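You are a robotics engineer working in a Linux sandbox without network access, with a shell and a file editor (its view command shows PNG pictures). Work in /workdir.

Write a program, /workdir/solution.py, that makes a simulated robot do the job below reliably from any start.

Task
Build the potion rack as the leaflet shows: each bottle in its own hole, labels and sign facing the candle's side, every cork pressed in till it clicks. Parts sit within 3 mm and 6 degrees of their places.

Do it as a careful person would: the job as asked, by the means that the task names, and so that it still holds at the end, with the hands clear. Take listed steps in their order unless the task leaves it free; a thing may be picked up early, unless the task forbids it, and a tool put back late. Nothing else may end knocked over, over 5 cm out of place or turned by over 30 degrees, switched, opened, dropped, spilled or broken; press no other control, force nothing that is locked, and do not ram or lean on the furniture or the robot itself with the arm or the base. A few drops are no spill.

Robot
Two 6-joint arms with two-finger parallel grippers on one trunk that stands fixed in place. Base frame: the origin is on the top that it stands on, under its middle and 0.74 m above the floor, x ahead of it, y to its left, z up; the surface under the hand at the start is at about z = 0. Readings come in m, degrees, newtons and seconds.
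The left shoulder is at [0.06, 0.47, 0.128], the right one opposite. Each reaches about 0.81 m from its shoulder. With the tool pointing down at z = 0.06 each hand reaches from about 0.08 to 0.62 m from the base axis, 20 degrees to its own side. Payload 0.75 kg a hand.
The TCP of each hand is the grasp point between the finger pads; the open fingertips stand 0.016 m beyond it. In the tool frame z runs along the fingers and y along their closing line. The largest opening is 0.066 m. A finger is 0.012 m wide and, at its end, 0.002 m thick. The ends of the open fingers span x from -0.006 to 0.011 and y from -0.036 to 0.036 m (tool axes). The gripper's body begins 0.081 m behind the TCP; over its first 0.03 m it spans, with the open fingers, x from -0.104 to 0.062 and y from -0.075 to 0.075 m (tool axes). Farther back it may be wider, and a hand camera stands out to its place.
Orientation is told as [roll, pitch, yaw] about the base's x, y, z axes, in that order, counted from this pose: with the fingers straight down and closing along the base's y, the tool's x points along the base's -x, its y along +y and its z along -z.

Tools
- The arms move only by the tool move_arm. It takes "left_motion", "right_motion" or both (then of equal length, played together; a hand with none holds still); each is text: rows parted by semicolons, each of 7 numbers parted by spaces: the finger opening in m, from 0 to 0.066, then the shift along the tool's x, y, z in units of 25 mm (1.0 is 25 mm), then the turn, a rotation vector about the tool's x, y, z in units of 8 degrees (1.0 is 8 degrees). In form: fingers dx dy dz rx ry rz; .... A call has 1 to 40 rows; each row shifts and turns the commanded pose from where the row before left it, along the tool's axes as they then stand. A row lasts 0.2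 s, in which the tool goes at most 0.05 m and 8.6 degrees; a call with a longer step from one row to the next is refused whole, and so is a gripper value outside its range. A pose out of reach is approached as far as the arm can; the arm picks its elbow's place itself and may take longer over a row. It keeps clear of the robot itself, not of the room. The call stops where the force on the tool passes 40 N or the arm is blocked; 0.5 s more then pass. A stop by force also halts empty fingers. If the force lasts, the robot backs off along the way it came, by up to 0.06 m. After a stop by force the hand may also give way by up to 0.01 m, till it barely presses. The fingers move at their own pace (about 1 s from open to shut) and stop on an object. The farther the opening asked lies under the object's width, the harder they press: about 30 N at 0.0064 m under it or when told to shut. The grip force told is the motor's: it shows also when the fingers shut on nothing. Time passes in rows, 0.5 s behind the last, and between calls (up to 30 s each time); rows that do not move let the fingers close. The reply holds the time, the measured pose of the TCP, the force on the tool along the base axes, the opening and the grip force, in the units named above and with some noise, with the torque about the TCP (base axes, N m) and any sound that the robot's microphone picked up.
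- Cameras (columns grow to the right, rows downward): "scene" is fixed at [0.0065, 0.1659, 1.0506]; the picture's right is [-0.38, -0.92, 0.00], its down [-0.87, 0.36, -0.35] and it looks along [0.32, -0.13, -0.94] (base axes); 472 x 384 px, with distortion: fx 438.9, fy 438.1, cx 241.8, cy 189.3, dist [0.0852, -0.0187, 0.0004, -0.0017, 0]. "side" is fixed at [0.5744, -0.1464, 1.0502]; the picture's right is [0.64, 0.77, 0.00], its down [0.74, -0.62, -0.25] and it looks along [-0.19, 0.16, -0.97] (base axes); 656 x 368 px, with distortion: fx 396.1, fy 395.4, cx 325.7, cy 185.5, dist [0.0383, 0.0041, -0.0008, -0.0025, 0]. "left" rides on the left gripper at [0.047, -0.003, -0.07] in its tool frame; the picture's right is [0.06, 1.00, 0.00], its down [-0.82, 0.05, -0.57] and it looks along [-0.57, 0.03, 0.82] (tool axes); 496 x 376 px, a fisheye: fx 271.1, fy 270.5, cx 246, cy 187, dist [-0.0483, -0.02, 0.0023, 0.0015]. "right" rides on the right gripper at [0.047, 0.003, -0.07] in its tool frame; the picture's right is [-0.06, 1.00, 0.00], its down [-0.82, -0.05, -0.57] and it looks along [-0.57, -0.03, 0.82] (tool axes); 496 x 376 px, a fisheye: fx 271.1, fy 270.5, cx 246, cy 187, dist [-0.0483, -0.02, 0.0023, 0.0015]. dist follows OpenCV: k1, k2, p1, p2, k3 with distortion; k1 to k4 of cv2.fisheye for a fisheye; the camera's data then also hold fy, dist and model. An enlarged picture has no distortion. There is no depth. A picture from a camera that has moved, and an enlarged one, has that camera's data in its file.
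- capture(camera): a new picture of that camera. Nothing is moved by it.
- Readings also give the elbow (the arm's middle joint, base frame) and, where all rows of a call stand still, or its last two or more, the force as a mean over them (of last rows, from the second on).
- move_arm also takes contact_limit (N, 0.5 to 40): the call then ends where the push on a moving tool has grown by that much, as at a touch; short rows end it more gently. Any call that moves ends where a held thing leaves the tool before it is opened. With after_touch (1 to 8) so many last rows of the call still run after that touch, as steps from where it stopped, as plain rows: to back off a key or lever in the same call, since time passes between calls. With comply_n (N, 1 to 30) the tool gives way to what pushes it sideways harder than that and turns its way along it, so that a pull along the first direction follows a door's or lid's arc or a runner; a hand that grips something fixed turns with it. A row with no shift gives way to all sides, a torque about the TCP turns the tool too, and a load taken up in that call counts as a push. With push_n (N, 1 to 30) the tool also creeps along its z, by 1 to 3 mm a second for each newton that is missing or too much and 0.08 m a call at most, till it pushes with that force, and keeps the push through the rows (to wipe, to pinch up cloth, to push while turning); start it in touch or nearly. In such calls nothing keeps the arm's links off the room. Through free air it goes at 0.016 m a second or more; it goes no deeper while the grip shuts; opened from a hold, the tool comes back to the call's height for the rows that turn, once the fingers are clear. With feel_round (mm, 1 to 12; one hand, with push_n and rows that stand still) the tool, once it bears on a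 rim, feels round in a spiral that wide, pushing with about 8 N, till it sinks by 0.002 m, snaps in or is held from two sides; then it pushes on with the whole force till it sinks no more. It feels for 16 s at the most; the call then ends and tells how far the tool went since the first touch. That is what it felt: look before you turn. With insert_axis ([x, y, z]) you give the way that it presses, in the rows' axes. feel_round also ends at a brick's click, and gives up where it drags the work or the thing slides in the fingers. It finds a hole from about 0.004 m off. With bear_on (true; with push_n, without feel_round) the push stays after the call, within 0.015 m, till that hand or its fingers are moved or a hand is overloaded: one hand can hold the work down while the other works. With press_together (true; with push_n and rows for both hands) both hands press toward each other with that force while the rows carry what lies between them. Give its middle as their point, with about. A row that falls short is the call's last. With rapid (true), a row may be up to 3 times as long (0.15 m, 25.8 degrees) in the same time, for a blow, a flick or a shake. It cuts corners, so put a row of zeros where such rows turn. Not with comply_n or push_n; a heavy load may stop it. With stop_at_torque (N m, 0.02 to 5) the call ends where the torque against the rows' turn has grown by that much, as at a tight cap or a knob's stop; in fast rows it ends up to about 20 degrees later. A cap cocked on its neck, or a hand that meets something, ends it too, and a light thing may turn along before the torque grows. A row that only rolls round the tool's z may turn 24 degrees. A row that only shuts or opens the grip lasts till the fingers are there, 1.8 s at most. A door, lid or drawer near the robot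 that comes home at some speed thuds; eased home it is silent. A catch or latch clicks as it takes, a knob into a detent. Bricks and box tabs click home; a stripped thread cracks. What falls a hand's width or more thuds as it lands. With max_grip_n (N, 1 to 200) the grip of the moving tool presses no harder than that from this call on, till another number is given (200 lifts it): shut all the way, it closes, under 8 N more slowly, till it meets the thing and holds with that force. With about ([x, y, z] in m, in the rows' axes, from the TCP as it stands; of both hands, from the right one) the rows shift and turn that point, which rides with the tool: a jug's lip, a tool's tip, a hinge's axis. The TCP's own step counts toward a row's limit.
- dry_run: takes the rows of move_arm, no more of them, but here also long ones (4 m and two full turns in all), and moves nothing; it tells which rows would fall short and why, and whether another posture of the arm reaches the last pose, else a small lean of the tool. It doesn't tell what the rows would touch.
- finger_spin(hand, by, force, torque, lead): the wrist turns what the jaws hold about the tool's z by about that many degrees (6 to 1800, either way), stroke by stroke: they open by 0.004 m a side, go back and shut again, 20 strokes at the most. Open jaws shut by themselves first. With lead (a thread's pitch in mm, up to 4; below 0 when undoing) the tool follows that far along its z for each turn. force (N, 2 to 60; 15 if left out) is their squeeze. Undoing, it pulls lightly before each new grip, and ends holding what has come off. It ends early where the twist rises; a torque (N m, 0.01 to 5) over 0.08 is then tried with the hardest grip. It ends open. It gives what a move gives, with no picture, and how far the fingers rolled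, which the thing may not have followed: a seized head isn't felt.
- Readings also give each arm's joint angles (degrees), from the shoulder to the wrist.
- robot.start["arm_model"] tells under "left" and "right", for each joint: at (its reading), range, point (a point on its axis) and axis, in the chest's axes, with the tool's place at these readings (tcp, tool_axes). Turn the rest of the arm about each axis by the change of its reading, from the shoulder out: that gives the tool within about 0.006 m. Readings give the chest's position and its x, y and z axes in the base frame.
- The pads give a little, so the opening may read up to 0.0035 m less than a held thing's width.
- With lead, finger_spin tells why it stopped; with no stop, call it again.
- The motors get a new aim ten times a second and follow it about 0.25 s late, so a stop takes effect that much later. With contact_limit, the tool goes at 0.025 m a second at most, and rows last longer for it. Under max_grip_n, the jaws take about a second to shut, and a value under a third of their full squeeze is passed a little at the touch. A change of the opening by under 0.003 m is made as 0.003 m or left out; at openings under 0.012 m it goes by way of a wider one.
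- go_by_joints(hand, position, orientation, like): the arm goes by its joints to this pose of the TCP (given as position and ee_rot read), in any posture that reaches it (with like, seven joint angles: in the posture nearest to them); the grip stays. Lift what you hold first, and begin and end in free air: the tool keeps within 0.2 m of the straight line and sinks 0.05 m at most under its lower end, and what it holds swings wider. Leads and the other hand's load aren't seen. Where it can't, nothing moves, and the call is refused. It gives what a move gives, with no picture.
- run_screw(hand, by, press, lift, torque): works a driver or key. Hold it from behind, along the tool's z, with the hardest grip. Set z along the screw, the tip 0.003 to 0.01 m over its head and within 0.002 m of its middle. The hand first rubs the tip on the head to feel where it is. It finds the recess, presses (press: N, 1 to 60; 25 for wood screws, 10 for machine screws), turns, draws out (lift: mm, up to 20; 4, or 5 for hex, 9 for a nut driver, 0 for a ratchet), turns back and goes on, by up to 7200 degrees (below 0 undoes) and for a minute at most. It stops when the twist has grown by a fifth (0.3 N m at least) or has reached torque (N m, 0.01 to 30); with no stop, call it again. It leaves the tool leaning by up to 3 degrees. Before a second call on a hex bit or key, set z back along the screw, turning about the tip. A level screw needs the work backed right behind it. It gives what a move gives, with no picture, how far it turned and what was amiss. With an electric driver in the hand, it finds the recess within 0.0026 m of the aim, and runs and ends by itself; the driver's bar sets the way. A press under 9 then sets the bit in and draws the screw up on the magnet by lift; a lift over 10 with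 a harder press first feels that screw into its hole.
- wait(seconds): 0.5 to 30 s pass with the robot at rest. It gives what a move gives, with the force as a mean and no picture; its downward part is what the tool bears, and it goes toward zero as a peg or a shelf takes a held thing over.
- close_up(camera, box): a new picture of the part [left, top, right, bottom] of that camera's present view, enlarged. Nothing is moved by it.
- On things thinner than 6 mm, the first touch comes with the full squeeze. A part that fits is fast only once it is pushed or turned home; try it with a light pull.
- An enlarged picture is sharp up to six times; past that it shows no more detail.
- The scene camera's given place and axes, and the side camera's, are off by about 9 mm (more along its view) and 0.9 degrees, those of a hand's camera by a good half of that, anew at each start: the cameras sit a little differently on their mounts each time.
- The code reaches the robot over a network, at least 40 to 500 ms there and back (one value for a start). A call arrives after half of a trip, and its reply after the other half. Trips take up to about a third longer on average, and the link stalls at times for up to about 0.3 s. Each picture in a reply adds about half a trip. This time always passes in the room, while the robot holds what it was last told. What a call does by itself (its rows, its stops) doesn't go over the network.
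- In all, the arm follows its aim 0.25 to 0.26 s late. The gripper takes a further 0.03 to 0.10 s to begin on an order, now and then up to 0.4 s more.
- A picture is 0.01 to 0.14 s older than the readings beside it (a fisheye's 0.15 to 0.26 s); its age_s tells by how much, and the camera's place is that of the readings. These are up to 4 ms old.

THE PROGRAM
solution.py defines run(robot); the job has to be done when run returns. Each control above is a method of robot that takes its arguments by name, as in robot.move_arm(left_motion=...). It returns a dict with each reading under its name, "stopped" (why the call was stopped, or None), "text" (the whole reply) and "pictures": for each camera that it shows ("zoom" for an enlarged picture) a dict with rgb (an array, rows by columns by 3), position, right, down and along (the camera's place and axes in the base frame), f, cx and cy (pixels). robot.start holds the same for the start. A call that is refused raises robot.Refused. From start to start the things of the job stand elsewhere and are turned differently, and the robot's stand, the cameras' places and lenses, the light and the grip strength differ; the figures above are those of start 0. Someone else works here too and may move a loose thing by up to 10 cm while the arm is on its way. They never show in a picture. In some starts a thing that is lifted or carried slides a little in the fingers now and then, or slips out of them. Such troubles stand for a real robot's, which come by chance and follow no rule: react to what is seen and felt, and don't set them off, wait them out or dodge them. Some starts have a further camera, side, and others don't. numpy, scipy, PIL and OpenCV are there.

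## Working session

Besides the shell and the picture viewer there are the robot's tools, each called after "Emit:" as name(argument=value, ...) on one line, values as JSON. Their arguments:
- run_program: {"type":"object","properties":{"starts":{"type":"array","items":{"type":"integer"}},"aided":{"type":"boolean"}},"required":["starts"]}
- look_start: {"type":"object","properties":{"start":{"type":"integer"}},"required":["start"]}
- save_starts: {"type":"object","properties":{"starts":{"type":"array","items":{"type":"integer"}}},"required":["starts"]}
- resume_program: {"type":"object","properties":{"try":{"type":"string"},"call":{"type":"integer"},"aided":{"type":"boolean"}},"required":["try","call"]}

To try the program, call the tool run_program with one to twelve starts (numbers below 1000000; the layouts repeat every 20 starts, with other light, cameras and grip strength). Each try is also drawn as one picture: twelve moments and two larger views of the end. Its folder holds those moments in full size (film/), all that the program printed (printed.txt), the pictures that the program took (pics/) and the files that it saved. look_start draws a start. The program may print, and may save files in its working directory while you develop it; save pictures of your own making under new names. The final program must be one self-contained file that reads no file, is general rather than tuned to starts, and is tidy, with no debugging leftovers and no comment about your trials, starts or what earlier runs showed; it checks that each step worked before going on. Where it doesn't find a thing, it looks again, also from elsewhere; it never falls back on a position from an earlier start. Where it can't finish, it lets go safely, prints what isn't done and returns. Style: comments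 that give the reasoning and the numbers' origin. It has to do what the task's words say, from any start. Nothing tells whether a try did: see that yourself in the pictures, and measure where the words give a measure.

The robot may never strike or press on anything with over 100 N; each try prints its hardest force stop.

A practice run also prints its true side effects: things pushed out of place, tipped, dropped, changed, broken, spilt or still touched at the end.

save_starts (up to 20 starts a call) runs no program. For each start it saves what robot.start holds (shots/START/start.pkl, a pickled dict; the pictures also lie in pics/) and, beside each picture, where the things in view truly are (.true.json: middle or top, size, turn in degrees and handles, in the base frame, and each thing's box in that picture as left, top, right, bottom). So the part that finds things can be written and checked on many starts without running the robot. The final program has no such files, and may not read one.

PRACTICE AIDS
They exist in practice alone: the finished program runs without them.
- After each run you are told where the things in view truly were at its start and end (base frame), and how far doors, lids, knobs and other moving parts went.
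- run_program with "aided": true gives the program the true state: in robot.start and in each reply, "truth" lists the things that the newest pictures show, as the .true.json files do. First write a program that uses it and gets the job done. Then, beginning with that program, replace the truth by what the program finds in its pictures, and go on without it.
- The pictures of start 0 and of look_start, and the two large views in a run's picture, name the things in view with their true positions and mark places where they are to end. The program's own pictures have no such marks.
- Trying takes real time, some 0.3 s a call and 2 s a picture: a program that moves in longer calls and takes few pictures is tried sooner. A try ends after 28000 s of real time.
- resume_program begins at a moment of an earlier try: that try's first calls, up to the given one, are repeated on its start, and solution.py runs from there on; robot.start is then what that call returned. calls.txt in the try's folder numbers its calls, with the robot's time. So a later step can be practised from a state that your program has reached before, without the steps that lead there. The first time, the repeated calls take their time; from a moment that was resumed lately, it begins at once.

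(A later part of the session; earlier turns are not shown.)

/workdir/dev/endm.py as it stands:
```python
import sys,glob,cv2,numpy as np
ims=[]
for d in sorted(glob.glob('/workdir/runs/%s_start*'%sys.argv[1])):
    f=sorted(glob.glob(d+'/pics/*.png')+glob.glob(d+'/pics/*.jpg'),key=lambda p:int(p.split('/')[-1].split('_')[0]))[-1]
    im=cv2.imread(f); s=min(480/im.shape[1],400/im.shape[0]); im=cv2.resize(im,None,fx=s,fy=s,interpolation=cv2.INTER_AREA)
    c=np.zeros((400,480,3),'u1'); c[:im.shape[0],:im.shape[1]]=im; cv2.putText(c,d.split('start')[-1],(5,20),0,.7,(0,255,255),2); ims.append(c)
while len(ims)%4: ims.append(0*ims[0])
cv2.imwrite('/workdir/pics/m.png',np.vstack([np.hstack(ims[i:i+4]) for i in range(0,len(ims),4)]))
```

Emit:
run_program(starts=[224,225,226,227,228,229,230,231,232,233,234,235], aided=false)

```text
start 224: the program ran to its end; ended at 1529 s after 1051 calls; force stops 0; side effects: none; picture: runs/099_start224/film.png
truly, at the start (base frame, m): rack end middle [0.46, 0.225, 0.069], turned -90.0 degrees; rack end middle [0.46, -0.355, 0.069], turned -90.0 degrees; holed shelf middle [0.237, -0.065, 0.018], turned -90.0 degrees; potion bottle middle [0.236, 0.254, 0.041], turned -106.0 degrees; potion bottle middle [0.295, -0.388, 0.041], turned -85.0 degrees; potion bottle middle [0.314, 0.29, 0.036], turned 29.0 degrees; potion bottle middle [0.231, -0.435, 0.015], turned -136.0 degrees; potions sign middle [0.47, -0.065, 0.027], turned -90.0 degrees; resin candle middle [0.339, -0.305, 0.038], turned 24.0 degrees; cork stopper middle [0.419, 0.298, 0.01], turned 130.0 degrees; cork stopper middle [0.398, -0.366, 0.018], turned 96.0 degrees; cork stopper middle [0.572, 0.226, 0.01], turned 41.0 degrees; cork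 stopper middle [0.334, -0.223, 0.018], turned -139.0 degrees; potion rack plinth middle [0.335, -0.065, 0.015], turned -90.0 degrees; potion project board middle [0.355, -0.065, 0.008], turned -90.0 degrees; potion leaflet middle [0.616, -0.065, 0.133], turned -90.0 degrees
truly, at the end (base frame, m): rack end middle [0.346, 0.032, 0.074], turned -90.0 degrees; rack end middle [0.346, -0.162, 0.074], turned -90.0 degrees; holed shelf middle [0.346, -0.066, 0.041], turned -90.0 degrees; potion bottle middle [0.346, 0.003, 0.054], turned -90.0 degrees; potion bottle middle [0.346, -0.043, 0.054], turned -90.0 degrees; potion bottle middle [0.346, -0.089, 0.054], turned -90.0 degrees; potion bottle middle [0.345, -0.135, 0.054], turned -90.0 degrees; potions sign middle [0.346, -0.065, 0.132], turned -90.0 degrees; resin candle middle [0.306, -0.127, 0.042], turned 8.0 degrees; cork stopper middle [0.346, 0.003, 0.089], turned -168.0 degrees; cork stopper middle [0.345, -0.135, 0.089], turned 129.0 degrees; cork stopper middle [0.346, -0.043, 0.089], turned 11.0 degrees; cork stopper middle [0.346, -0.089, 0.089], turned 159.0 degrees; purple t-shirt middle [0.333, 0.429, 0.032], its own corners (two of the hem, then the upper outer ends) [[0.254, 0.425, 0.001], [0.326, 0.433, 0.001], [0.382, 0.331, 0.001], [0.278, 0.506, 0.001]], the middle of its top edge [0.417, 0.407, 0.005], 20% lying open; cotton napkin middle [0.354, -0.538, 0.023], its own corners [[0.36, -0.548, 0.001], [0.314, -0.635, 0.001], [0.379, -0.564, 0.001], [0.401, -0.416, 0.001]], 21% lying open; potion rack plinth middle [0.334, -0.065, 0.015], turned -90.0 degrees
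Trying anew: the red bottle does not sit in its place
Trying anew: the blue bottle has moved

start 225: the program ran to its end; ended at 1508 s after 982 calls; force stops 0; side effects: none; picture: runs/099_start225/film.png
truly, at the start (base frame, m): rack end middle [0.46, 0.275, 0.069], turned -90.0 degrees; rack end middle [0.46, -0.305, 0.069], turned -90.0 degrees; holed shelf middle [0.237, -0.015, 0.018], turned -90.0 degrees; potion bottle middle [0.489, 0.204, 0.041], turned -100.0 degrees; potion bottle middle [0.155, -0.353, 0.015], turned 108.0 degrees; potion bottle middle [0.276, 0.282, 0.041], turned -104.0 degrees; potion bottle middle [0.414, -0.147, 0.041], turned 101.0 degrees; potions sign middle [0.47, -0.015, 0.027], turned -90.0 degrees; resin candle middle [0.405, -0.27, 0.038], turned -135.0 degrees; cork stopper middle [0.149, -0.09, 0.01], turned 67.0 degrees; cork stopper middle [0.577, -0.267, 0.01], turned 175.0 degrees; cork stopper middle [0.512, 0.309, 0.018], turned 172.0 degrees; cork stopper middle [0.519, -0.262, 0.018], turned -136.0 degrees; potion rack plinth middle [0.335, -0.015, 0.015], turned -90.0 degrees; potion project board middle [0.355, -0.015, 0.008], turned -90.0 degrees; potion leaflet middle [0.616, -0.015, 0.133], turned -90.0 degrees
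truly, at the end (base frame, m): rack end middle [0.347, 0.082, 0.074], turned -90.0 degrees; rack end middle [0.347, -0.113, 0.074], turned -90.0 degrees; holed shelf middle [0.346, -0.016, 0.041], turned -90.0 degrees; potion bottle middle [0.346, 0.053, 0.054], turned -90.0 degrees; potion bottle middle [0.346, 0.008, 0.054], turned -90.0 degrees; potion bottle middle [0.346, -0.039, 0.054], turned -89.0 degrees; potion bottle middle [0.346, -0.085, 0.054], turned -90.0 degrees; potions sign middle [0.347, -0.015, 0.132], turned -90.0 degrees; resin candle middle [0.306, -0.077, 0.042], turned 149.0 degrees; cork stopper middle [0.346, 0.008, 0.089], turned -19.0 degrees; cork stopper middle [0.346, -0.085, 0.089], turned -138.0 degrees; cork stopper middle [0.346, 0.053, 0.089], turned 69.0 degrees; cork stopper middle [0.346, -0.039, 0.089], turned -108.0 degrees; purple t-shirt middle [0.333, 0.479, 0.032], its own corners (two of the hem, then the upper outer ends) [[0.254, 0.475, 0.001], [0.326, 0.483, 0.001], [0.382, 0.381, 0.001], [0.278, 0.556, 0.001]], the middle of its top edge [0.417, 0.457, 0.005], 20% lying open; cotton napkin middle [0.354, -0.488, 0.023], its own corners [[0.36, -0.498, 0.001], [0.314, -0.585, 0.001], [0.379, -0.514, 0.001], [0.401, -0.366, 0.001]], 21% lying open; potion rack plinth middle [0.335, -0.015, 0.015], turned -90.0 degrees

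start 226: the program ran to its end; ended at 1766 s after 1095 calls; force stops 0; side effects: none; picture: runs/099_start226/film.png
truly, at the start (base frame, m): rack end middle [0.46, 0.275, 0.069], turned -90.0 degrees; rack end middle [0.46, -0.305, 0.069], turned -90.0 degrees; holed shelf middle [0.237, -0.015, 0.018], turned -90.0 degrees; potion bottle middle [0.144, 0.225, 0.015], turned 75.0 degrees; potion bottle middle [0.587, -0.27, 0.033], turned 95.0 degrees; potion bottle middle [0.495, 0.233, 0.041], turned -139.0 degrees; potion bottle middle [0.258, -0.31, 0.041], turned 91.0 degrees; potions sign middle [0.47, -0.015, 0.027], turned -90.0 degrees; resin candle middle [0.553, -0.368, 0.03], turned 77.0 degrees; cork stopper middle [0.352, 0.24, 0.018], turned 25.0 degrees; cork stopper middle [0.423, -0.163, 0.018], turned -66.0 degrees; cork stopper middle [0.402, 0.234, 0.018], turned 116.0 degrees; cork stopper middle [0.268, -0.148, 0.018], turned 73.0 degrees; potion rack plinth middle [0.335, -0.015, 0.015], turned -90.0 degrees; potion project board middle [0.355, -0.015, 0.008], turned -90.0 degrees; potion leaflet middle [0.616, -0.015, 0.133], turned -90.0 degrees
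truly, at the end (base frame, m): rack end middle [0.348, 0.082, 0.074], turned -90.0 degrees; rack end middle [0.347, -0.112, 0.074], turned -90.0 degrees; holed shelf middle [0.348, -0.015, 0.041], turned -90.0 degrees; potion bottle middle [0.348, 0.054, 0.054], turned -90.0 degrees; potion bottle middle [0.348, 0.008, 0.054], turned -91.0 degrees; potion bottle middle [0.349, -0.038, 0.054], turned -90.0 degrees; potion bottle middle [0.348, -0.084, 0.054], turned -90.0 degrees; potions sign middle [0.348, -0.015, 0.132], turned -90.0 degrees; resin candle middle [0.306, -0.077, 0.042], turned 74.0 degrees; cork stopper middle [0.348, 0.054, 0.089], turned -100.0 degrees; cork stopper middle [0.348, -0.084, 0.089], turned -48.0 degrees; cork stopper middle [0.348, 0.008, 0.089], turned 43.0 degrees; cork stopper middle [0.349, -0.038, 0.089], turned 75.0 degrees; purple t-shirt middle [0.333, 0.479, 0.032], its own corners (two of the hem, then the upper outer ends) [[0.254, 0.475, 0.001], [0.326, 0.483, 0.001], [0.382, 0.381, 0.001], [0.278, 0.556, 0.001]], the middle of its top edge [0.417, 0.457, 0.005], 20% lying open; cotton napkin middle [0.354, -0.488, 0.023], its own corners [[0.36, -0.498, 0.001], [0.314, -0.585, 0.001], [0.379, -0.514, 0.001], [0.401, -0.366, 0.001]], 21% lying open; potion rack plinth middle [0.335, -0.015, 0.015], turned -90.0 degrees
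Trying anew: the fingers missed the purple bottle
Trying anew: the fingers missed the purple bottle

start 227: the program ran to its end; ended at 1387 s after 975 calls; force stops 0; side effects: none; picture: runs/099_start227/film.png
truly, at the start (base frame, m): rack end middle [0.46, 0.275, 0.069], turned -90.0 degrees; rack end middle [0.46, -0.305, 0.069], turned -90.0 degrees; holed shelf middle [0.237, -0.015, 0.018], turned -90.0 degrees; potion bottle middle [0.384, 0.239, 0.041], turned 141.0 degrees; potion bottle middle [0.285, -0.192, 0.041], turned 148.0 degrees; potion bottle middle [0.393, 0.16, 0.041], turned -156.0 degrees; potion bottle middle [0.394, -0.314, 0.041], turned -43.0 degrees; potions sign middle [0.47, -0.015, 0.027], turned -90.0 degrees; resin candle middle [0.269, -0.331, 0.038], turned 27.0 degrees; cork stopper middle [0.272, 0.133, 0.018], turned 15.0 degrees; cork stopper middle [0.406, -0.111, 0.018], turned 142.0 degrees; cork stopper middle [0.558, 0.299, 0.01], turned -95.0 degrees; cork stopper middle [0.125, -0.102, 0.01], turned -164.0 degrees; potion rack plinth middle [0.335, -0.015, 0.015], turned -90.0 degrees; potion project board middle [0.355, -0.015, 0.008], turned -90.0 degrees; purple t-shirt middle [0.333, 0.479, 0.032], its own corners (two of the hem, then the upper outer ends) [[0.254, 0.475, 0.001], [0.326, 0.483, 0.001], [0.382, 0.381, 0.001], [0.278, 0.556, 0.001]], the middle of its top edge [0.417, 0.457, 0.005], 20% lying open
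truly, at the end (base frame, m): rack end middle [0.347, 0.083, 0.074], turned -90.0 degrees; rack end middle [0.347, -0.112, 0.074], turned -90.0 degrees; holed shelf middle [0.346, -0.015, 0.041], turned -90.0 degrees; potion bottle middle [0.347, 0.055, 0.054], turned -90.0 degrees; potion bottle middle [0.346, 0.009, 0.054], turned -90.0 degrees; potion bottle middle [0.347, -0.038, 0.054], turned -90.0 degrees; potion bottle middle [0.346, -0.084, 0.054], turned -90.0 degrees; potions sign middle [0.347, -0.014, 0.132], turned -90.0 degrees; resin candle middle [0.305, -0.076, 0.042], turned -95.0 degrees; cork stopper middle [0.346, 0.009, 0.089], turned -16.0 degrees; cork stopper middle [0.346, -0.084, 0.089], turned 98.0 degrees; cork stopper middle [0.347, 0.055, 0.089], turned 162.0 degrees; cork stopper middle [0.347, -0.038, 0.089], turned 83.0 degrees; purple t-shirt middle [0.333, 0.479, 0.032], its own corners (two of the hem, then the upper outer ends) [[0.254, 0.475, 0.001], [0.326, 0.483, 0.001], [0.382, 0.381, 0.001], [0.278, 0.556, 0.001]], the middle of its top edge [0.417, 0.457, 0.005], 20% lying open; cotton napkin middle [0.354, -0.488, 0.023], its own corners [[0.36, -0.498, 0.001], [0.314, -0.585, 0.001], [0.379, -0.514, 0.001], [0.401, -0.366, 0.001]], 21% lying open; potion rack plinth middle [0.335, -0.015, 0.015], turned -90.0 degrees

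start 228: the program ran to its end; ended at 1640 s after 1068 calls; force stops 0; side effects: none; picture: runs/099_start228/film.png
truly, at the start (base frame, m): rack end middle [0.46, 0.275, 0.069], turned -90.0 degrees; rack end middle [0.46, -0.305, 0.069], turned -90.0 degrees; holed shelf middle [0.237, -0.015, 0.018], turned -90.0 degrees; potion bottle middle [0.131, 0.251, 0.015], turned -8.0 degrees; potion bottle middle [0.244, -0.264, 0.041], turned -46.0 degrees; potion bottle middle [0.244, 0.147, 0.041], turned -79.0 degrees; potion bottle middle [0.351, -0.165, 0.041], turned 22.0 degrees; potions sign middle [0.47, -0.015, 0.027], turned -90.0 degrees; resin candle middle [0.194, -0.209, 0.038], turned -150.0 degrees; cork stopper middle [0.286, 0.375, 0.01], turned 28.0 degrees; cork stopper middle [0.307, -0.314, 0.018], turned -132.0 degrees; cork stopper middle [0.273, 0.252, 0.018], turned -153.0 degrees; cork stopper middle [0.484, -0.215, 0.018], turned -32.0 degrees; potion rack plinth middle [0.335, -0.015, 0.015], turned -90.0 degrees; potion project board middle [0.355, -0.015, 0.008], turned -90.0 degrees; potion leaflet middle [0.616, -0.015, 0.133], turned -90.0 degrees
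truly, at the end (base frame, m): rack end middle [0.346, 0.082, 0.074], turned -90.0 degrees; rack end middle [0.347, -0.112, 0.074], turned -90.0 degrees; holed shelf middle [0.347, -0.016, 0.041], turned -90.0 degrees; potion bottle middle [0.347, 0.053, 0.054], turned -90.0 degrees; potion bottle middle [0.347, 0.007, 0.054], turned -90.0 degrees; potion bottle middle [0.346, -0.039, 0.054], turned -90.0 degrees; potion bottle middle [0.347, -0.085, 0.054], turned -89.0 degrees; potions sign middle [0.347, -0.015, 0.132], turned -90.0 degrees; resin candle middle [0.305, -0.077, 0.042], turned 87.0 degrees; cork stopper middle [0.347, 0.053, 0.089], turned -2.0 degrees; cork stopper middle [0.347, -0.085, 0.089], turned 94.0 degrees; cork stopper middle [0.347, 0.007, 0.089], turned -70.0 degrees; cork stopper middle [0.346, -0.039, 0.089], turned -15.0 degrees; purple t-shirt middle [0.333, 0.48, 0.032], its own corners (two of the hem, then the upper outer ends) [[0.254, 0.475, 0.001], [0.326, 0.483, 0.001], [0.382, 0.381, 0.001], [0.278, 0.556, 0.001]], the middle of its top edge [0.417, 0.457, 0.005], 20% lying open; cotton napkin middle [0.354, -0.488, 0.023], its own corners [[0.36, -0.498, 0.001], [0.314, -0.584, 0.001], [0.379, -0.514, 0.001], [0.401, -0.366, 0.001]], 21% lying open; potion rack plinth middle [0.334, -0.015, 0.015], turned -90.0 degrees
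Trying anew: the cork of the red bottle is not where it was

start 229: the program ran to its end; ended at 1312 s after 840 calls; force stops 0; side effects: none; picture: runs/099_start229/film.png
truly, at the start (base frame, m): rack end middle [0.41, 0.225, 0.069], turned -90.0 degrees; rack end middle [0.41, -0.355, 0.069], turned -90.0 degrees; holed shelf middle [0.187, -0.065, 0.018], turned -90.0 degrees; potion bottle middle [0.222, 0.12, 0.041], turned -90.0 degrees; potion bottle middle [0.331, -0.297, 0.041], turned -108.0 degrees; potion bottle middle [0.169, 0.121, 0.041], turned -37.0 degrees; potion bottle middle [0.096, -0.126, 0.033], turned 92.0 degrees; potions sign middle [0.42, -0.065, 0.027], turned -90.0 degrees; resin candle middle [0.402, -0.223, 0.038], turned 100.0 degrees; cork stopper middle [0.356, 0.239, 0.018], turned 136.0 degrees; cork stopper middle [0.313, -0.216, 0.018], turned -97.0 degrees; cork stopper middle [0.492, 0.304, 0.01], turned -16.0 degrees; cork stopper middle [0.346, -0.246, 0.018], turned 178.0 degrees; potion rack plinth middle [0.285, -0.065, 0.015], turned -90.0 degrees; potion project board middle [0.305, -0.065, 0.008], turned -90.0 degrees; purple t-shirt middle [0.283, 0.429, 0.032], its own corners (two of the hem, then the upper outer ends) [[0.204, 0.425, 0.001], [0.276, 0.433, 0.001], [0.332, 0.331, 0.001], [0.228, 0.506, 0.001]], the middle of its top edge [0.367, 0.407, 0.005], 20% lying open
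truly, at the end (base frame, m): rack end middle [0.296, 0.032, 0.074], turned -90.0 degrees; rack end middle [0.297, -0.162, 0.074], turned -90.0 degrees; holed shelf middle [0.297, -0.065, 0.041], turned -90.0 degrees; potion bottle middle [0.296, 0.004, 0.054], turned -90.0 degrees; potion bottle middle [0.297, -0.042, 0.054], turned -90.0 degrees; potion bottle middle [0.297, -0.088, 0.054], turned -90.0 degrees; potion bottle middle [0.297, -0.134, 0.054], turned -90.0 degrees; potions sign middle [0.297, -0.065, 0.132], turned -90.0 degrees; resin candle middle [0.256, -0.127, 0.042], turned 69.0 degrees; cork stopper middle [0.297, -0.042, 0.089], turned 46.0 degrees; cork stopper middle [0.297, -0.088, 0.089], turned 116.0 degrees; cork stopper middle [0.296, 0.004, 0.089], turned -120.0 degrees; cork stopper middle [0.297, -0.134, 0.089], turned 48.0 degrees; purple t-shirt middle [0.283, 0.429, 0.032], its own corners (two of the hem, then the upper outer ends) [[0.204, 0.425, 0.001], [0.276, 0.433, 0.001], [0.332, 0.331, 0.001], [0.228, 0.506, 0.001]], the middle of its top edge [0.367, 0.407, 0.005], 20% lying open; cotton napkin middle [0.304, -0.538, 0.023], its own corners [[0.31, -0.548, 0.001], [0.264, -0.635, 0.001], [0.329, -0.564, 0.001], [0.351, -0.416, 0.001]], 21% lying open; potion rack plinth middle [0.284, -0.065, 0.015], turned -90.0 degrees

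start 230: the program ran to its end; ended at 1436 s after 1084 calls; force stops 0; side effects: none; picture: runs/099_start230/film.png
truly, at the start (base frame, m): rack end middle [0.46, 0.225, 0.069], turned -90.0 degrees; rack end middle [0.46, -0.355, 0.069], turned -90.0 degrees; holed shelf middle [0.237, -0.065, 0.018], turned -90.0 degrees; potion bottle middle [0.296, 0.201, 0.041], turned -64.0 degrees; potion bottle middle [0.448, -0.207, 0.041], turned -95.0 degrees; potion bottle middle [0.124, 0.034, 0.033], turned -78.0 degrees; potion bottle middle [0.384, -0.262, 0.041], turned -156.0 degrees; potions sign middle [0.47, -0.065, 0.027], turned -90.0 degrees; resin candle middle [0.343, -0.31, 0.038], turned 15.0 degrees; cork stopper middle [0.411, 0.11, 0.018], turned 31.0 degrees; cork stopper middle [0.389, -0.355, 0.018], turned 5.0 degrees; cork stopper middle [0.195, 0.113, 0.018], turned 99.0 degrees; cork stopper middle [0.17, -0.173, 0.01], turned -154.0 degrees; potion rack plinth middle [0.335, -0.065, 0.015], turned -90.0 degrees; potion project board middle [0.355, -0.065, 0.008], turned -90.0 degrees; potion leaflet middle [0.616, -0.065, 0.133], turned -90.0 degrees
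truly, at the end (base frame, m): rack end middle [0.347, 0.032, 0.074], turned -90.0 degrees; rack end middle [0.348, -0.162, 0.074], turned -90.0 degrees; holed shelf middle [0.347, -0.065, 0.041], turned -90.0 degrees; potion bottle middle [0.346, 0.003, 0.054], turned -90.0 degrees; potion bottle middle [0.347, -0.043, 0.054], turned -90.0 degrees; potion bottle middle [0.347, -0.089, 0.054], turned -90.0 degrees; potion bottle middle [0.347, -0.135, 0.054], turned -90.0 degrees; potions sign middle [0.347, -0.064, 0.132], turned -90.0 degrees; resin candle middle [0.307, -0.126, 0.042], turned -136.0 degrees; cork stopper middle [0.347, -0.043, 0.089], turned 57.0 degrees; cork stopper middle [0.347, -0.135, 0.089], turned 36.0 degrees; cork stopper middle [0.346, 0.003, 0.089], turned -106.0 degrees; cork stopper middle [0.347, -0.089, 0.089], turned 59.0 degrees; purple t-shirt middle [0.333, 0.429, 0.032], its own corners (two of the hem, then the upper outer ends) [[0.254, 0.425, 0.001], [0.326, 0.433, 0.001], [0.382, 0.331, 0.001], [0.278, 0.506, 0.001]], the middle of its top edge [0.417, 0.407, 0.005], 20% lying open; cotton napkin middle [0.354, -0.538, 0.023], its own corners [[0.36, -0.548, 0.001], [0.314, -0.635, 0.001], [0.379, -0.564, 0.001], [0.401, -0.416, 0.001]], 21% lying open; potion rack plinth middle [0.335, -0.064, 0.015], turned -90.0 degrees

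start 231: the program ran to its end; ended at 1707 s after 983 calls; force stops 0; side effects: none; picture: runs/099_start231/film.png
truly, at the start (base frame, m): rack end middle [0.46, 0.275, 0.069], turned -90.0 degrees; rack end middle [0.46, -0.305, 0.069], turned -90.0 degrees; holed shelf middle [0.237, -0.015, 0.018], turned -90.0 degrees; potion bottle middle [0.284, 0.159, 0.041], turned 39.0 degrees; potion bottle middle [0.572, -0.32, 0.033], turned 175.0 degrees; potion bottle middle [0.567, 0.264, 0.033], turned 100.0 degrees; potion bottle middle [0.331, -0.252, 0.041], turned -105.0 degrees; potions sign middle [0.47, -0.015, 0.027], turned -90.0 degrees; resin candle middle [0.571, -0.266, 0.03], turned -133.0 degrees; cork stopper middle [0.419, 0.202, 0.018], turned -32.0 degrees; cork stopper middle [0.225, -0.283, 0.018], turned -40.0 degrees; cork stopper middle [0.17, 0.05, 0.01], turned 44.0 degrees; cork stopper middle [0.215, -0.178, 0.018], turned -36.0 degrees; potion rack plinth middle [0.335, -0.015, 0.015], turned -90.0 degrees; potion project board middle [0.355, -0.015, 0.008], turned -90.0 degrees; potion leaflet middle [0.616, -0.015, 0.133], turned -90.0 degrees
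truly, at the end (base frame, m): rack end middle [0.347, 0.082, 0.074], turned -90.0 degrees; rack end middle [0.347, -0.112, 0.074], turned -90.0 degrees; holed shelf middle [0.347, -0.015, 0.041], turned -90.0 degrees; potion bottle middle [0.347, 0.054, 0.054], turned -90.0 degrees; potion bottle middle [0.347, 0.008, 0.054], turned -90.0 degrees; potion bottle middle [0.347, -0.038, 0.054], turned -90.0 degrees; potion bottle middle [0.346, -0.085, 0.054], turned -90.0 degrees; potions sign middle [0.347, -0.015, 0.132], turned -90.0 degrees; resin candle middle [0.305, -0.077, 0.042], turned 179.0 degrees; cork stopper middle [0.347, 0.054, 0.089], turned -156.0 degrees; cork stopper middle [0.346, -0.085, 0.089], turned -24.0 degrees; cork stopper middle [0.347, 0.008, 0.089], turned 164.0 degrees; cork stopper middle [0.347, -0.038, 0.089], turned -41.0 degrees; purple t-shirt middle [0.333, 0.479, 0.032], its own corners (two of the hem, then the upper outer ends) [[0.254, 0.475, 0.001], [0.326, 0.483, 0.001], [0.382, 0.381, 0.001], [0.278, 0.556, 0.001]], the middle of its top edge [0.417, 0.457, 0.005], 20% lying open; cotton napkin middle [0.354, -0.488, 0.023], its own corners [[0.36, -0.498, 0.001], [0.314, -0.584, 0.001], [0.379, -0.514, 0.001], [0.401, -0.366, 0.001]], 21% lying open; potion rack plinth middle [0.335, -0.015, 0.015], turned -90.0 degrees

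start 232: the program ran to its end; ended at 903 s after 492 calls; force stops 0; side effects: none; picture: runs/099_start232/film.png
truly, at the start (base frame, m): rack end middle [0.41, 0.225, 0.069], turned -90.0 degrees; rack end middle [0.41, -0.355, 0.069], turned -90.0 degrees; holed shelf middle [0.187, -0.065, 0.018], turned -90.0 degrees; potion bottle middle [0.223, 0.308, 0.015], turned -36.0 degrees; potion bottle middle [0.208, -0.28, 0.041], turned -76.0 degrees; potion bottle middle [0.299, 0.322, 0.016], turned -102.0 degrees; potion bottle middle [0.166, -0.379, 0.041], turned 172.0 degrees; potions sign middle [0.42, -0.065, 0.027], turned -90.0 degrees; resin candle middle [0.357, -0.247, 0.038], turned -117.0 degrees; cork stopper middle [0.404, 0.2, 0.018], turned -92.0 degrees; cork stopper middle [0.345, -0.307, 0.018], turned -164.0 degrees; cork stopper middle [0.304, 0.094, 0.018], turned -103.0 degrees; cork stopper middle [0.171, -0.228, 0.018], turned 27.0 degrees; cotton napkin middle [0.304, -0.538, 0.023], its own corners [[0.31, -0.548, 0.001], [0.264, -0.635, 0.001], [0.329, -0.564, 0.001], [0.351, -0.416, 0.001]], 21% lying open; purple t-shirt middle [0.283, 0.43, 0.031], its own corners (two of the hem, then the upper outer ends) [[0.204, 0.425, 0.001], [0.276, 0.433, 0.001], [0.333, 0.332, 0.001], [0.228, 0.506, 0.001]], the middle of its top edge [0.367, 0.407, 0.005], 20% lying open; potion rack plinth middle [0.285, -0.065, 0.015], turned -90.0 degrees
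truly, at the end (base frame, m): rack end middle [0.297, 0.032, 0.074], turned -90.0 degrees; rack end middle [0.297, -0.162, 0.074], turned -90.0 degrees; holed shelf middle [0.297, -0.065, 0.041], turned -90.0 degrees; potion bottle middle [0.111, 0.316, 0.015], turned 140.0 degrees; potion bottle middle [0.208, -0.28, 0.041], turned -76.0 degrees; potion bottle middle [0.299, 0.322, 0.016], turned -102.0 degrees; potion bottle middle [0.166, -0.379, 0.041], turned 172.0 degrees; potions sign middle [0.42, -0.065, 0.027], turned -90.0 degrees; resin candle middle [0.357, -0.247, 0.038], turned -117.0 degrees; cork stopper middle [0.404, 0.2, 0.018], turned -92.0 degrees; cork stopper middle [0.345, -0.307, 0.018], turned -164.0 degrees; cork stopper middle [0.304, 0.094, 0.018], turned -103.0 degrees; cork stopper middle [0.171, -0.228, 0.018], turned 27.0 degrees; purple t-shirt middle [0.283, 0.429, 0.031], its own corners (two of the hem, then the upper outer ends) [[0.204, 0.425, 0.001], [0.276, 0.433, 0.001], [0.333, 0.332, 0.001], [0.228, 0.506, 0.001]], the middle of its top edge [0.367, 0.407, 0.005], 20% lying open; cotton napkin middle [0.304, -0.538, 0.023], its own corners [[0.31, -0.548, 0.001], [0.264, -0.635, 0.001], [0.329, -0.564, 0.001], [0.351, -0.416, 0.001]], 21% lying open; potion rack plinth middle [0.285, -0.065, 0.015], turned -90.0 degrees
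Trying anew: the right end has shifted in the fingers
Trying anew: stopped in row 37 (left hand): the held thing left the tool; the commanded pose is now the measured one
Trying anew: no hand can bring the green bottle to its place
Trying anew: no hand can bring the green bottle to its place
Trying anew: no hand can bring the green bottle to its place
Trying anew: no hand can bring the green bottle to its place
Trying anew: no hand can bring the green bottle to its place
Trying anew: no hand can bring the green bottle to its place
Trying anew: no hand can bring the green bottle to its place
Trying anew: no hand can bring the green bottle to its place
Trying anew: no hand can bring the green bottle to its place
Trying anew: no hand can bring the green bottle to its place
Trying anew: no hand can bring the green bottle to its place
Trying anew: no hand can bring the green bottle to its place
Trying anew: no hand can bring the green bottle to its place
Stopped: the green bottle could not be set in its place
Not done: green bottle, purple bottle, red bottle, blue bottle, cork of the green bottle, cork of the purple bottle, cork of the red bottle, cork of the blue bottle, sign, candle

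start 233: the program ran to its end; ended at 1268 s after 891 calls; force stops 0; side effects: none; picture: runs/099_start233/film.png
truly, at the start (base frame, m): rack end middle [0.46, 0.275, 0.069], turned -90.0 degrees; rack end middle [0.46, -0.305, 0.069], turned -90.0 degrees; holed shelf middle [0.237, -0.015, 0.018], turned -90.0 degrees; potion bottle middle [0.3, 0.202, 0.041], turned -4.0 degrees; potion bottle middle [0.43, -0.162, 0.041], turned 129.0 degrees; potion bottle middle [0.416, 0.24, 0.041], turned -155.0 degrees; potion bottle middle [0.568, -0.319, 0.033], turned -71.0 degrees; potions sign middle [0.47, -0.015, 0.027], turned -90.0 degrees; resin candle middle [0.25, -0.304, 0.038], turned -148.0 degrees; cork stopper middle [0.151, 0.057, 0.01], turned 133.0 degrees; cork stopper middle [0.454, -0.334, 0.018], turned 39.0 degrees; cork stopper middle [0.242, 0.257, 0.018], turned -78.0 degrees; cork stopper middle [0.547, -0.26, 0.01], turned -18.0 degrees; potion rack plinth middle [0.335, -0.015, 0.015], turned -90.0 degrees; potion project board middle [0.355, -0.015, 0.008], turned -90.0 degrees; potion leaflet middle [0.616, -0.015, 0.133], turned -90.0 degrees
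truly, at the end (base frame, m): rack end middle [0.347, 0.082, 0.074], turned -90.0 degrees; rack end middle [0.347, -0.112, 0.074], turned -90.0 degrees; holed shelf middle [0.347, -0.015, 0.041], turned -90.0 degrees; potion bottle middle [0.346, 0.054, 0.054], turned -90.0 degrees; potion bottle middle [0.347, 0.008, 0.054], turned -90.0 degrees; potion bottle middle [0.347, -0.038, 0.054], turned -89.0 degrees; potion bottle middle [0.347, -0.084, 0.054], turned -90.0 degrees; potions sign middle [0.347, -0.016, 0.132], turned -90.0 degrees; resin candle middle [0.306, -0.077, 0.042], turned 138.0 degrees; cork stopper middle [0.347, 0.008, 0.089], turned -123.0 degrees; cork stopper middle [0.347, -0.084, 0.089], turned 53.0 degrees; cork stopper middle [0.346, 0.054, 0.089], turned -64.0 degrees; cork stopper middle [0.347, -0.038, 0.089], turned -15.0 degrees; purple t-shirt middle [0.333, 0.479, 0.032], its own corners (two of the hem, then the upper outer ends) [[0.254, 0.475, 0.001], [0.326, 0.483, 0.001], [0.382, 0.381, 0.001], [0.278, 0.556, 0.001]], the middle of its top edge [0.417, 0.457, 0.005], 20% lying open; cotton napkin middle [0.354, -0.488, 0.023], its own corners [[0.36, -0.498, 0.001], [0.314, -0.585, 0.001], [0.379, -0.514, 0.001], [0.401, -0.366, 0.001]], 21% lying open; potion rack plinth middle [0.335, -0.015, 0.015], turned -90.0 degrees

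start 234: the program ran to its end; ended at 1561 s after 990 calls; force stops 0; side effects: none; picture: runs/099_start234/film.png
truly, at the start (base frame, m): rack end middle [0.46, 0.275, 0.069], turned -90.0 degrees; rack end middle [0.46, -0.305, 0.069], turned -90.0 degrees; holed shelf middle [0.237, -0.015, 0.018], turned -90.0 degrees; potion bottle middle [0.361, 0.304, 0.041], turned -26.0 degrees; potion bottle middle [0.42, -0.118, 0.041], turned 35.0 degrees; potion bottle middle [0.369, 0.143, 0.041], turned 178.0 degrees; potion bottle middle [0.147, -0.211, 0.015], turned 29.0 degrees; potions sign middle [0.47, -0.015, 0.027], turned -90.0 degrees; resin candle middle [0.394, -0.325, 0.038], turned 177.0 degrees; cork stopper middle [0.576, 0.248, 0.01], turned -143.0 degrees; cork stopper middle [0.182, -0.25, 0.01], turned -53.0 degrees; cork stopper middle [0.215, 0.128, 0.018], turned -8.0 degrees; cork stopper middle [0.134, -0.34, 0.01], turned 38.0 degrees; potion rack plinth middle [0.335, -0.015, 0.015], turned -90.0 degrees; potion project board middle [0.355, -0.015, 0.008], turned -90.0 degrees; potion leaflet middle [0.616, -0.015, 0.133], turned -90.0 degrees
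truly, at the end (base frame, m): rack end middle [0.347, 0.082, 0.074], turned -90.0 degrees; rack end middle [0.347, -0.112, 0.074], turned -90.0 degrees; holed shelf middle [0.347, -0.015, 0.041], turned -90.0 degrees; potion bottle middle [0.347, 0.054, 0.054], turned -91.0 degrees; potion bottle middle [0.347, 0.008, 0.054], turned -90.0 degrees; potion bottle middle [0.347, -0.038, 0.054], turned -90.0 degrees; potion bottle middle [0.347, -0.084, 0.054], turned -90.0 degrees; potions sign middle [0.347, -0.015, 0.132], turned -90.0 degrees; resin candle middle [0.306, -0.077, 0.042], turned 25.0 degrees; cork stopper middle [0.347, 0.054, 0.089], turned 173.0 degrees; cork stopper middle [0.347, -0.038, 0.089], turned -137.0 degrees; cork stopper middle [0.347, 0.008, 0.089], turned 137.0 degrees; cork stopper middle [0.347, -0.084, 0.089], turned -125.0 degrees; purple t-shirt middle [0.333, 0.479, 0.032], its own corners (two of the hem, then the upper outer ends) [[0.254, 0.475, 0.001], [0.326, 0.483, 0.001], [0.382, 0.381, 0.001], [0.278, 0.556, 0.001]], the middle of its top edge [0.417, 0.457, 0.005], 20% lying open; cotton napkin middle [0.354, -0.488, 0.023], its own corners [[0.36, -0.498, 0.001], [0.314, -0.584, 0.001], [0.379, -0.514, 0.001], [0.401, -0.366, 0.001]], 21% lying open; potion rack plinth middle [0.335, -0.015, 0.015], turned -90.0 degrees
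Trying anew: the fingers missed the sign

start 235: the program ran to its end; ended at 1715 s after 958 calls; force stops 0; side effects: none; picture: runs/099_start235/film.png
truly, at the start (base frame, m): rack end middle [0.46, 0.275, 0.069], turned -90.0 degrees; rack end middle [0.46, -0.305, 0.069], turned -90.0 degrees; holed shelf middle [0.237, -0.015, 0.018], turned -90.0 degrees; potion bottle middle [0.315, 0.364, 0.015], turned -121.0 degrees; potion bottle middle [0.512, -0.384, 0.033], turned -69.0 degrees; potion bottle middle [0.133, 0.084, 0.033], turned -101.0 degrees; potion bottle middle [0.106, -0.095, 0.033], turned -147.0 degrees; potions sign middle [0.47, -0.015, 0.027], turned -90.0 degrees; resin candle middle [0.423, -0.104, 0.038], turned 68.0 degrees; cork stopper middle [0.23, 0.168, 0.018], turned 65.0 degrees; cork stopper middle [0.377, -0.337, 0.018], turned -44.0 degrees; cork stopper middle [0.303, 0.137, 0.018], turned 6.0 degrees; cork stopper middle [0.214, -0.231, 0.018], turned 150.0 degrees; potion rack plinth middle [0.335, -0.015, 0.015], turned -90.0 degrees; potion project board middle [0.355, -0.015, 0.008], turned -90.0 degrees; potion leaflet middle [0.616, -0.015, 0.133], turned -90.0 degrees
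truly, at the end (base frame, m): rack end middle [0.346, 0.082, 0.074], turned -90.0 degrees; rack end middle [0.347, -0.112, 0.074], turned -90.0 degrees; holed shelf middle [0.346, -0.015, 0.041], turned -90.0 degrees; potion bottle middle [0.346, 0.053, 0.054], turned -90.0 degrees; potion bottle middle [0.346, 0.008, 0.054], turned -90.0 degrees; potion bottle middle [0.346, -0.039, 0.054], turned -90.0 degrees; potion bottle middle [0.347, -0.084, 0.054], turned -90.0 degrees; potions sign middle [0.347, -0.015, 0.132], turned -90.0 degrees; resin candle middle [0.306, -0.077, 0.042], turned -53.0 degrees; cork stopper middle [0.346, 0.053, 0.089], turned -136.0 degrees; cork stopper middle [0.347, -0.084, 0.089], turned -151.0 degrees; cork stopper middle [0.346, 0.008, 0.089], turned -19.0 degrees; cork stopper middle [0.346, -0.039, 0.089], turned 75.0 degrees; purple t-shirt middle [0.333, 0.48, 0.031], its own corners (two of the hem, then the upper outer ends) [[0.254, 0.475, 0.001], [0.326, 0.483, 0.001], [0.382, 0.381, 0.001], [0.278, 0.556, 0.001]], the middle of its top edge [0.417, 0.457, 0.005], 20% lying open; cotton napkin middle [0.354, -0.488, 0.023], its own corners [[0.36, -0.498, 0.001], [0.314, -0.585, 0.001], [0.379, -0.514, 0.001], [0.401, -0.366, 0.001]], 21% lying open; potion rack plinth middle [0.334, -0.015, 0.015], turned -90.0 degrees
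```

```bash
cd /workdir && cmp solution.py final_099.py && echo same && wc -l solution.py src/* && ls runs | tail -15 && cat runs/099_start232/printed.txt | tail -60
```

```text
same
  2288 solution.py
   123 src/10_math.py
   112 src/20_shapes.py
    95 src/30_parts.py
   247 src/40_vision.py
   283 src/50_arm.py
    61 src/55_calibrate.py
   165 src/60_room.py
   105 src/62_kinds.py
   108 src/70_bench.py
    90 src/71_start.py
   153 src/72_plan.py
   265 src/73_search.py
   387 src/75_hands.py
   119 src/80_job.py
  4601 total
096_start216
097_start216
098_start216
099_start224
099_start225
099_start226
099_start227
099_start228
099_start229
099_start230
099_start231
099_start232
099_start233
099_start234
099_start235
Trying anew: the right end has shifted in the fingers
Trying anew: stopped in row 37 (left hand): the held thing left the tool; the commanded pose is now the measured one
Trying anew: no hand can bring the green bottle to its place
Trying anew: no hand can bring the green bottle to its place
Trying anew: no hand can bring the green bottle to its place
Trying anew: no hand can bring the green bottle to its place
Trying anew: no hand can bring the green bottle to its place
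Trying anew: no hand can bring the green bottle to its place
Trying anew: no hand can bring the green bottle to its place
Trying anew: no hand can bring the green bottle to its place
Trying anew: no hand can bring the green bottle to its place
Trying anew: no hand can bring the green bottle to its place
Trying anew: no hand can bring the green bottle to its place
Trying anew: no hand can bring the green bottle to its place
Trying anew: no hand can bring the green bottle to its place
Stopped: the green bottle could not be set in its place
Not done: green bottle, purple bottle, red bottle, blue bottle, cork of the green bottle, cork of the purple bottle, cork of the red bottle, cork of the blue bottle, sign, candle
```

```bash
cd /workdir && python3 dev/endm.py 099 && ls runs/099_start232 runs/099_start232/film
```

```text
runs/099_start232:
calls.txt
film
film.png
pics
printed.txt
solution.py

runs/099_start232/film:
00_0s.png
01_27s.png
02_70s.png
03_106s.png
04_140s.png
05_225s.png
06_284s.png
07_403s.png
08_498s.png
09_613s.png
10_849s.png
11_903s.png
```

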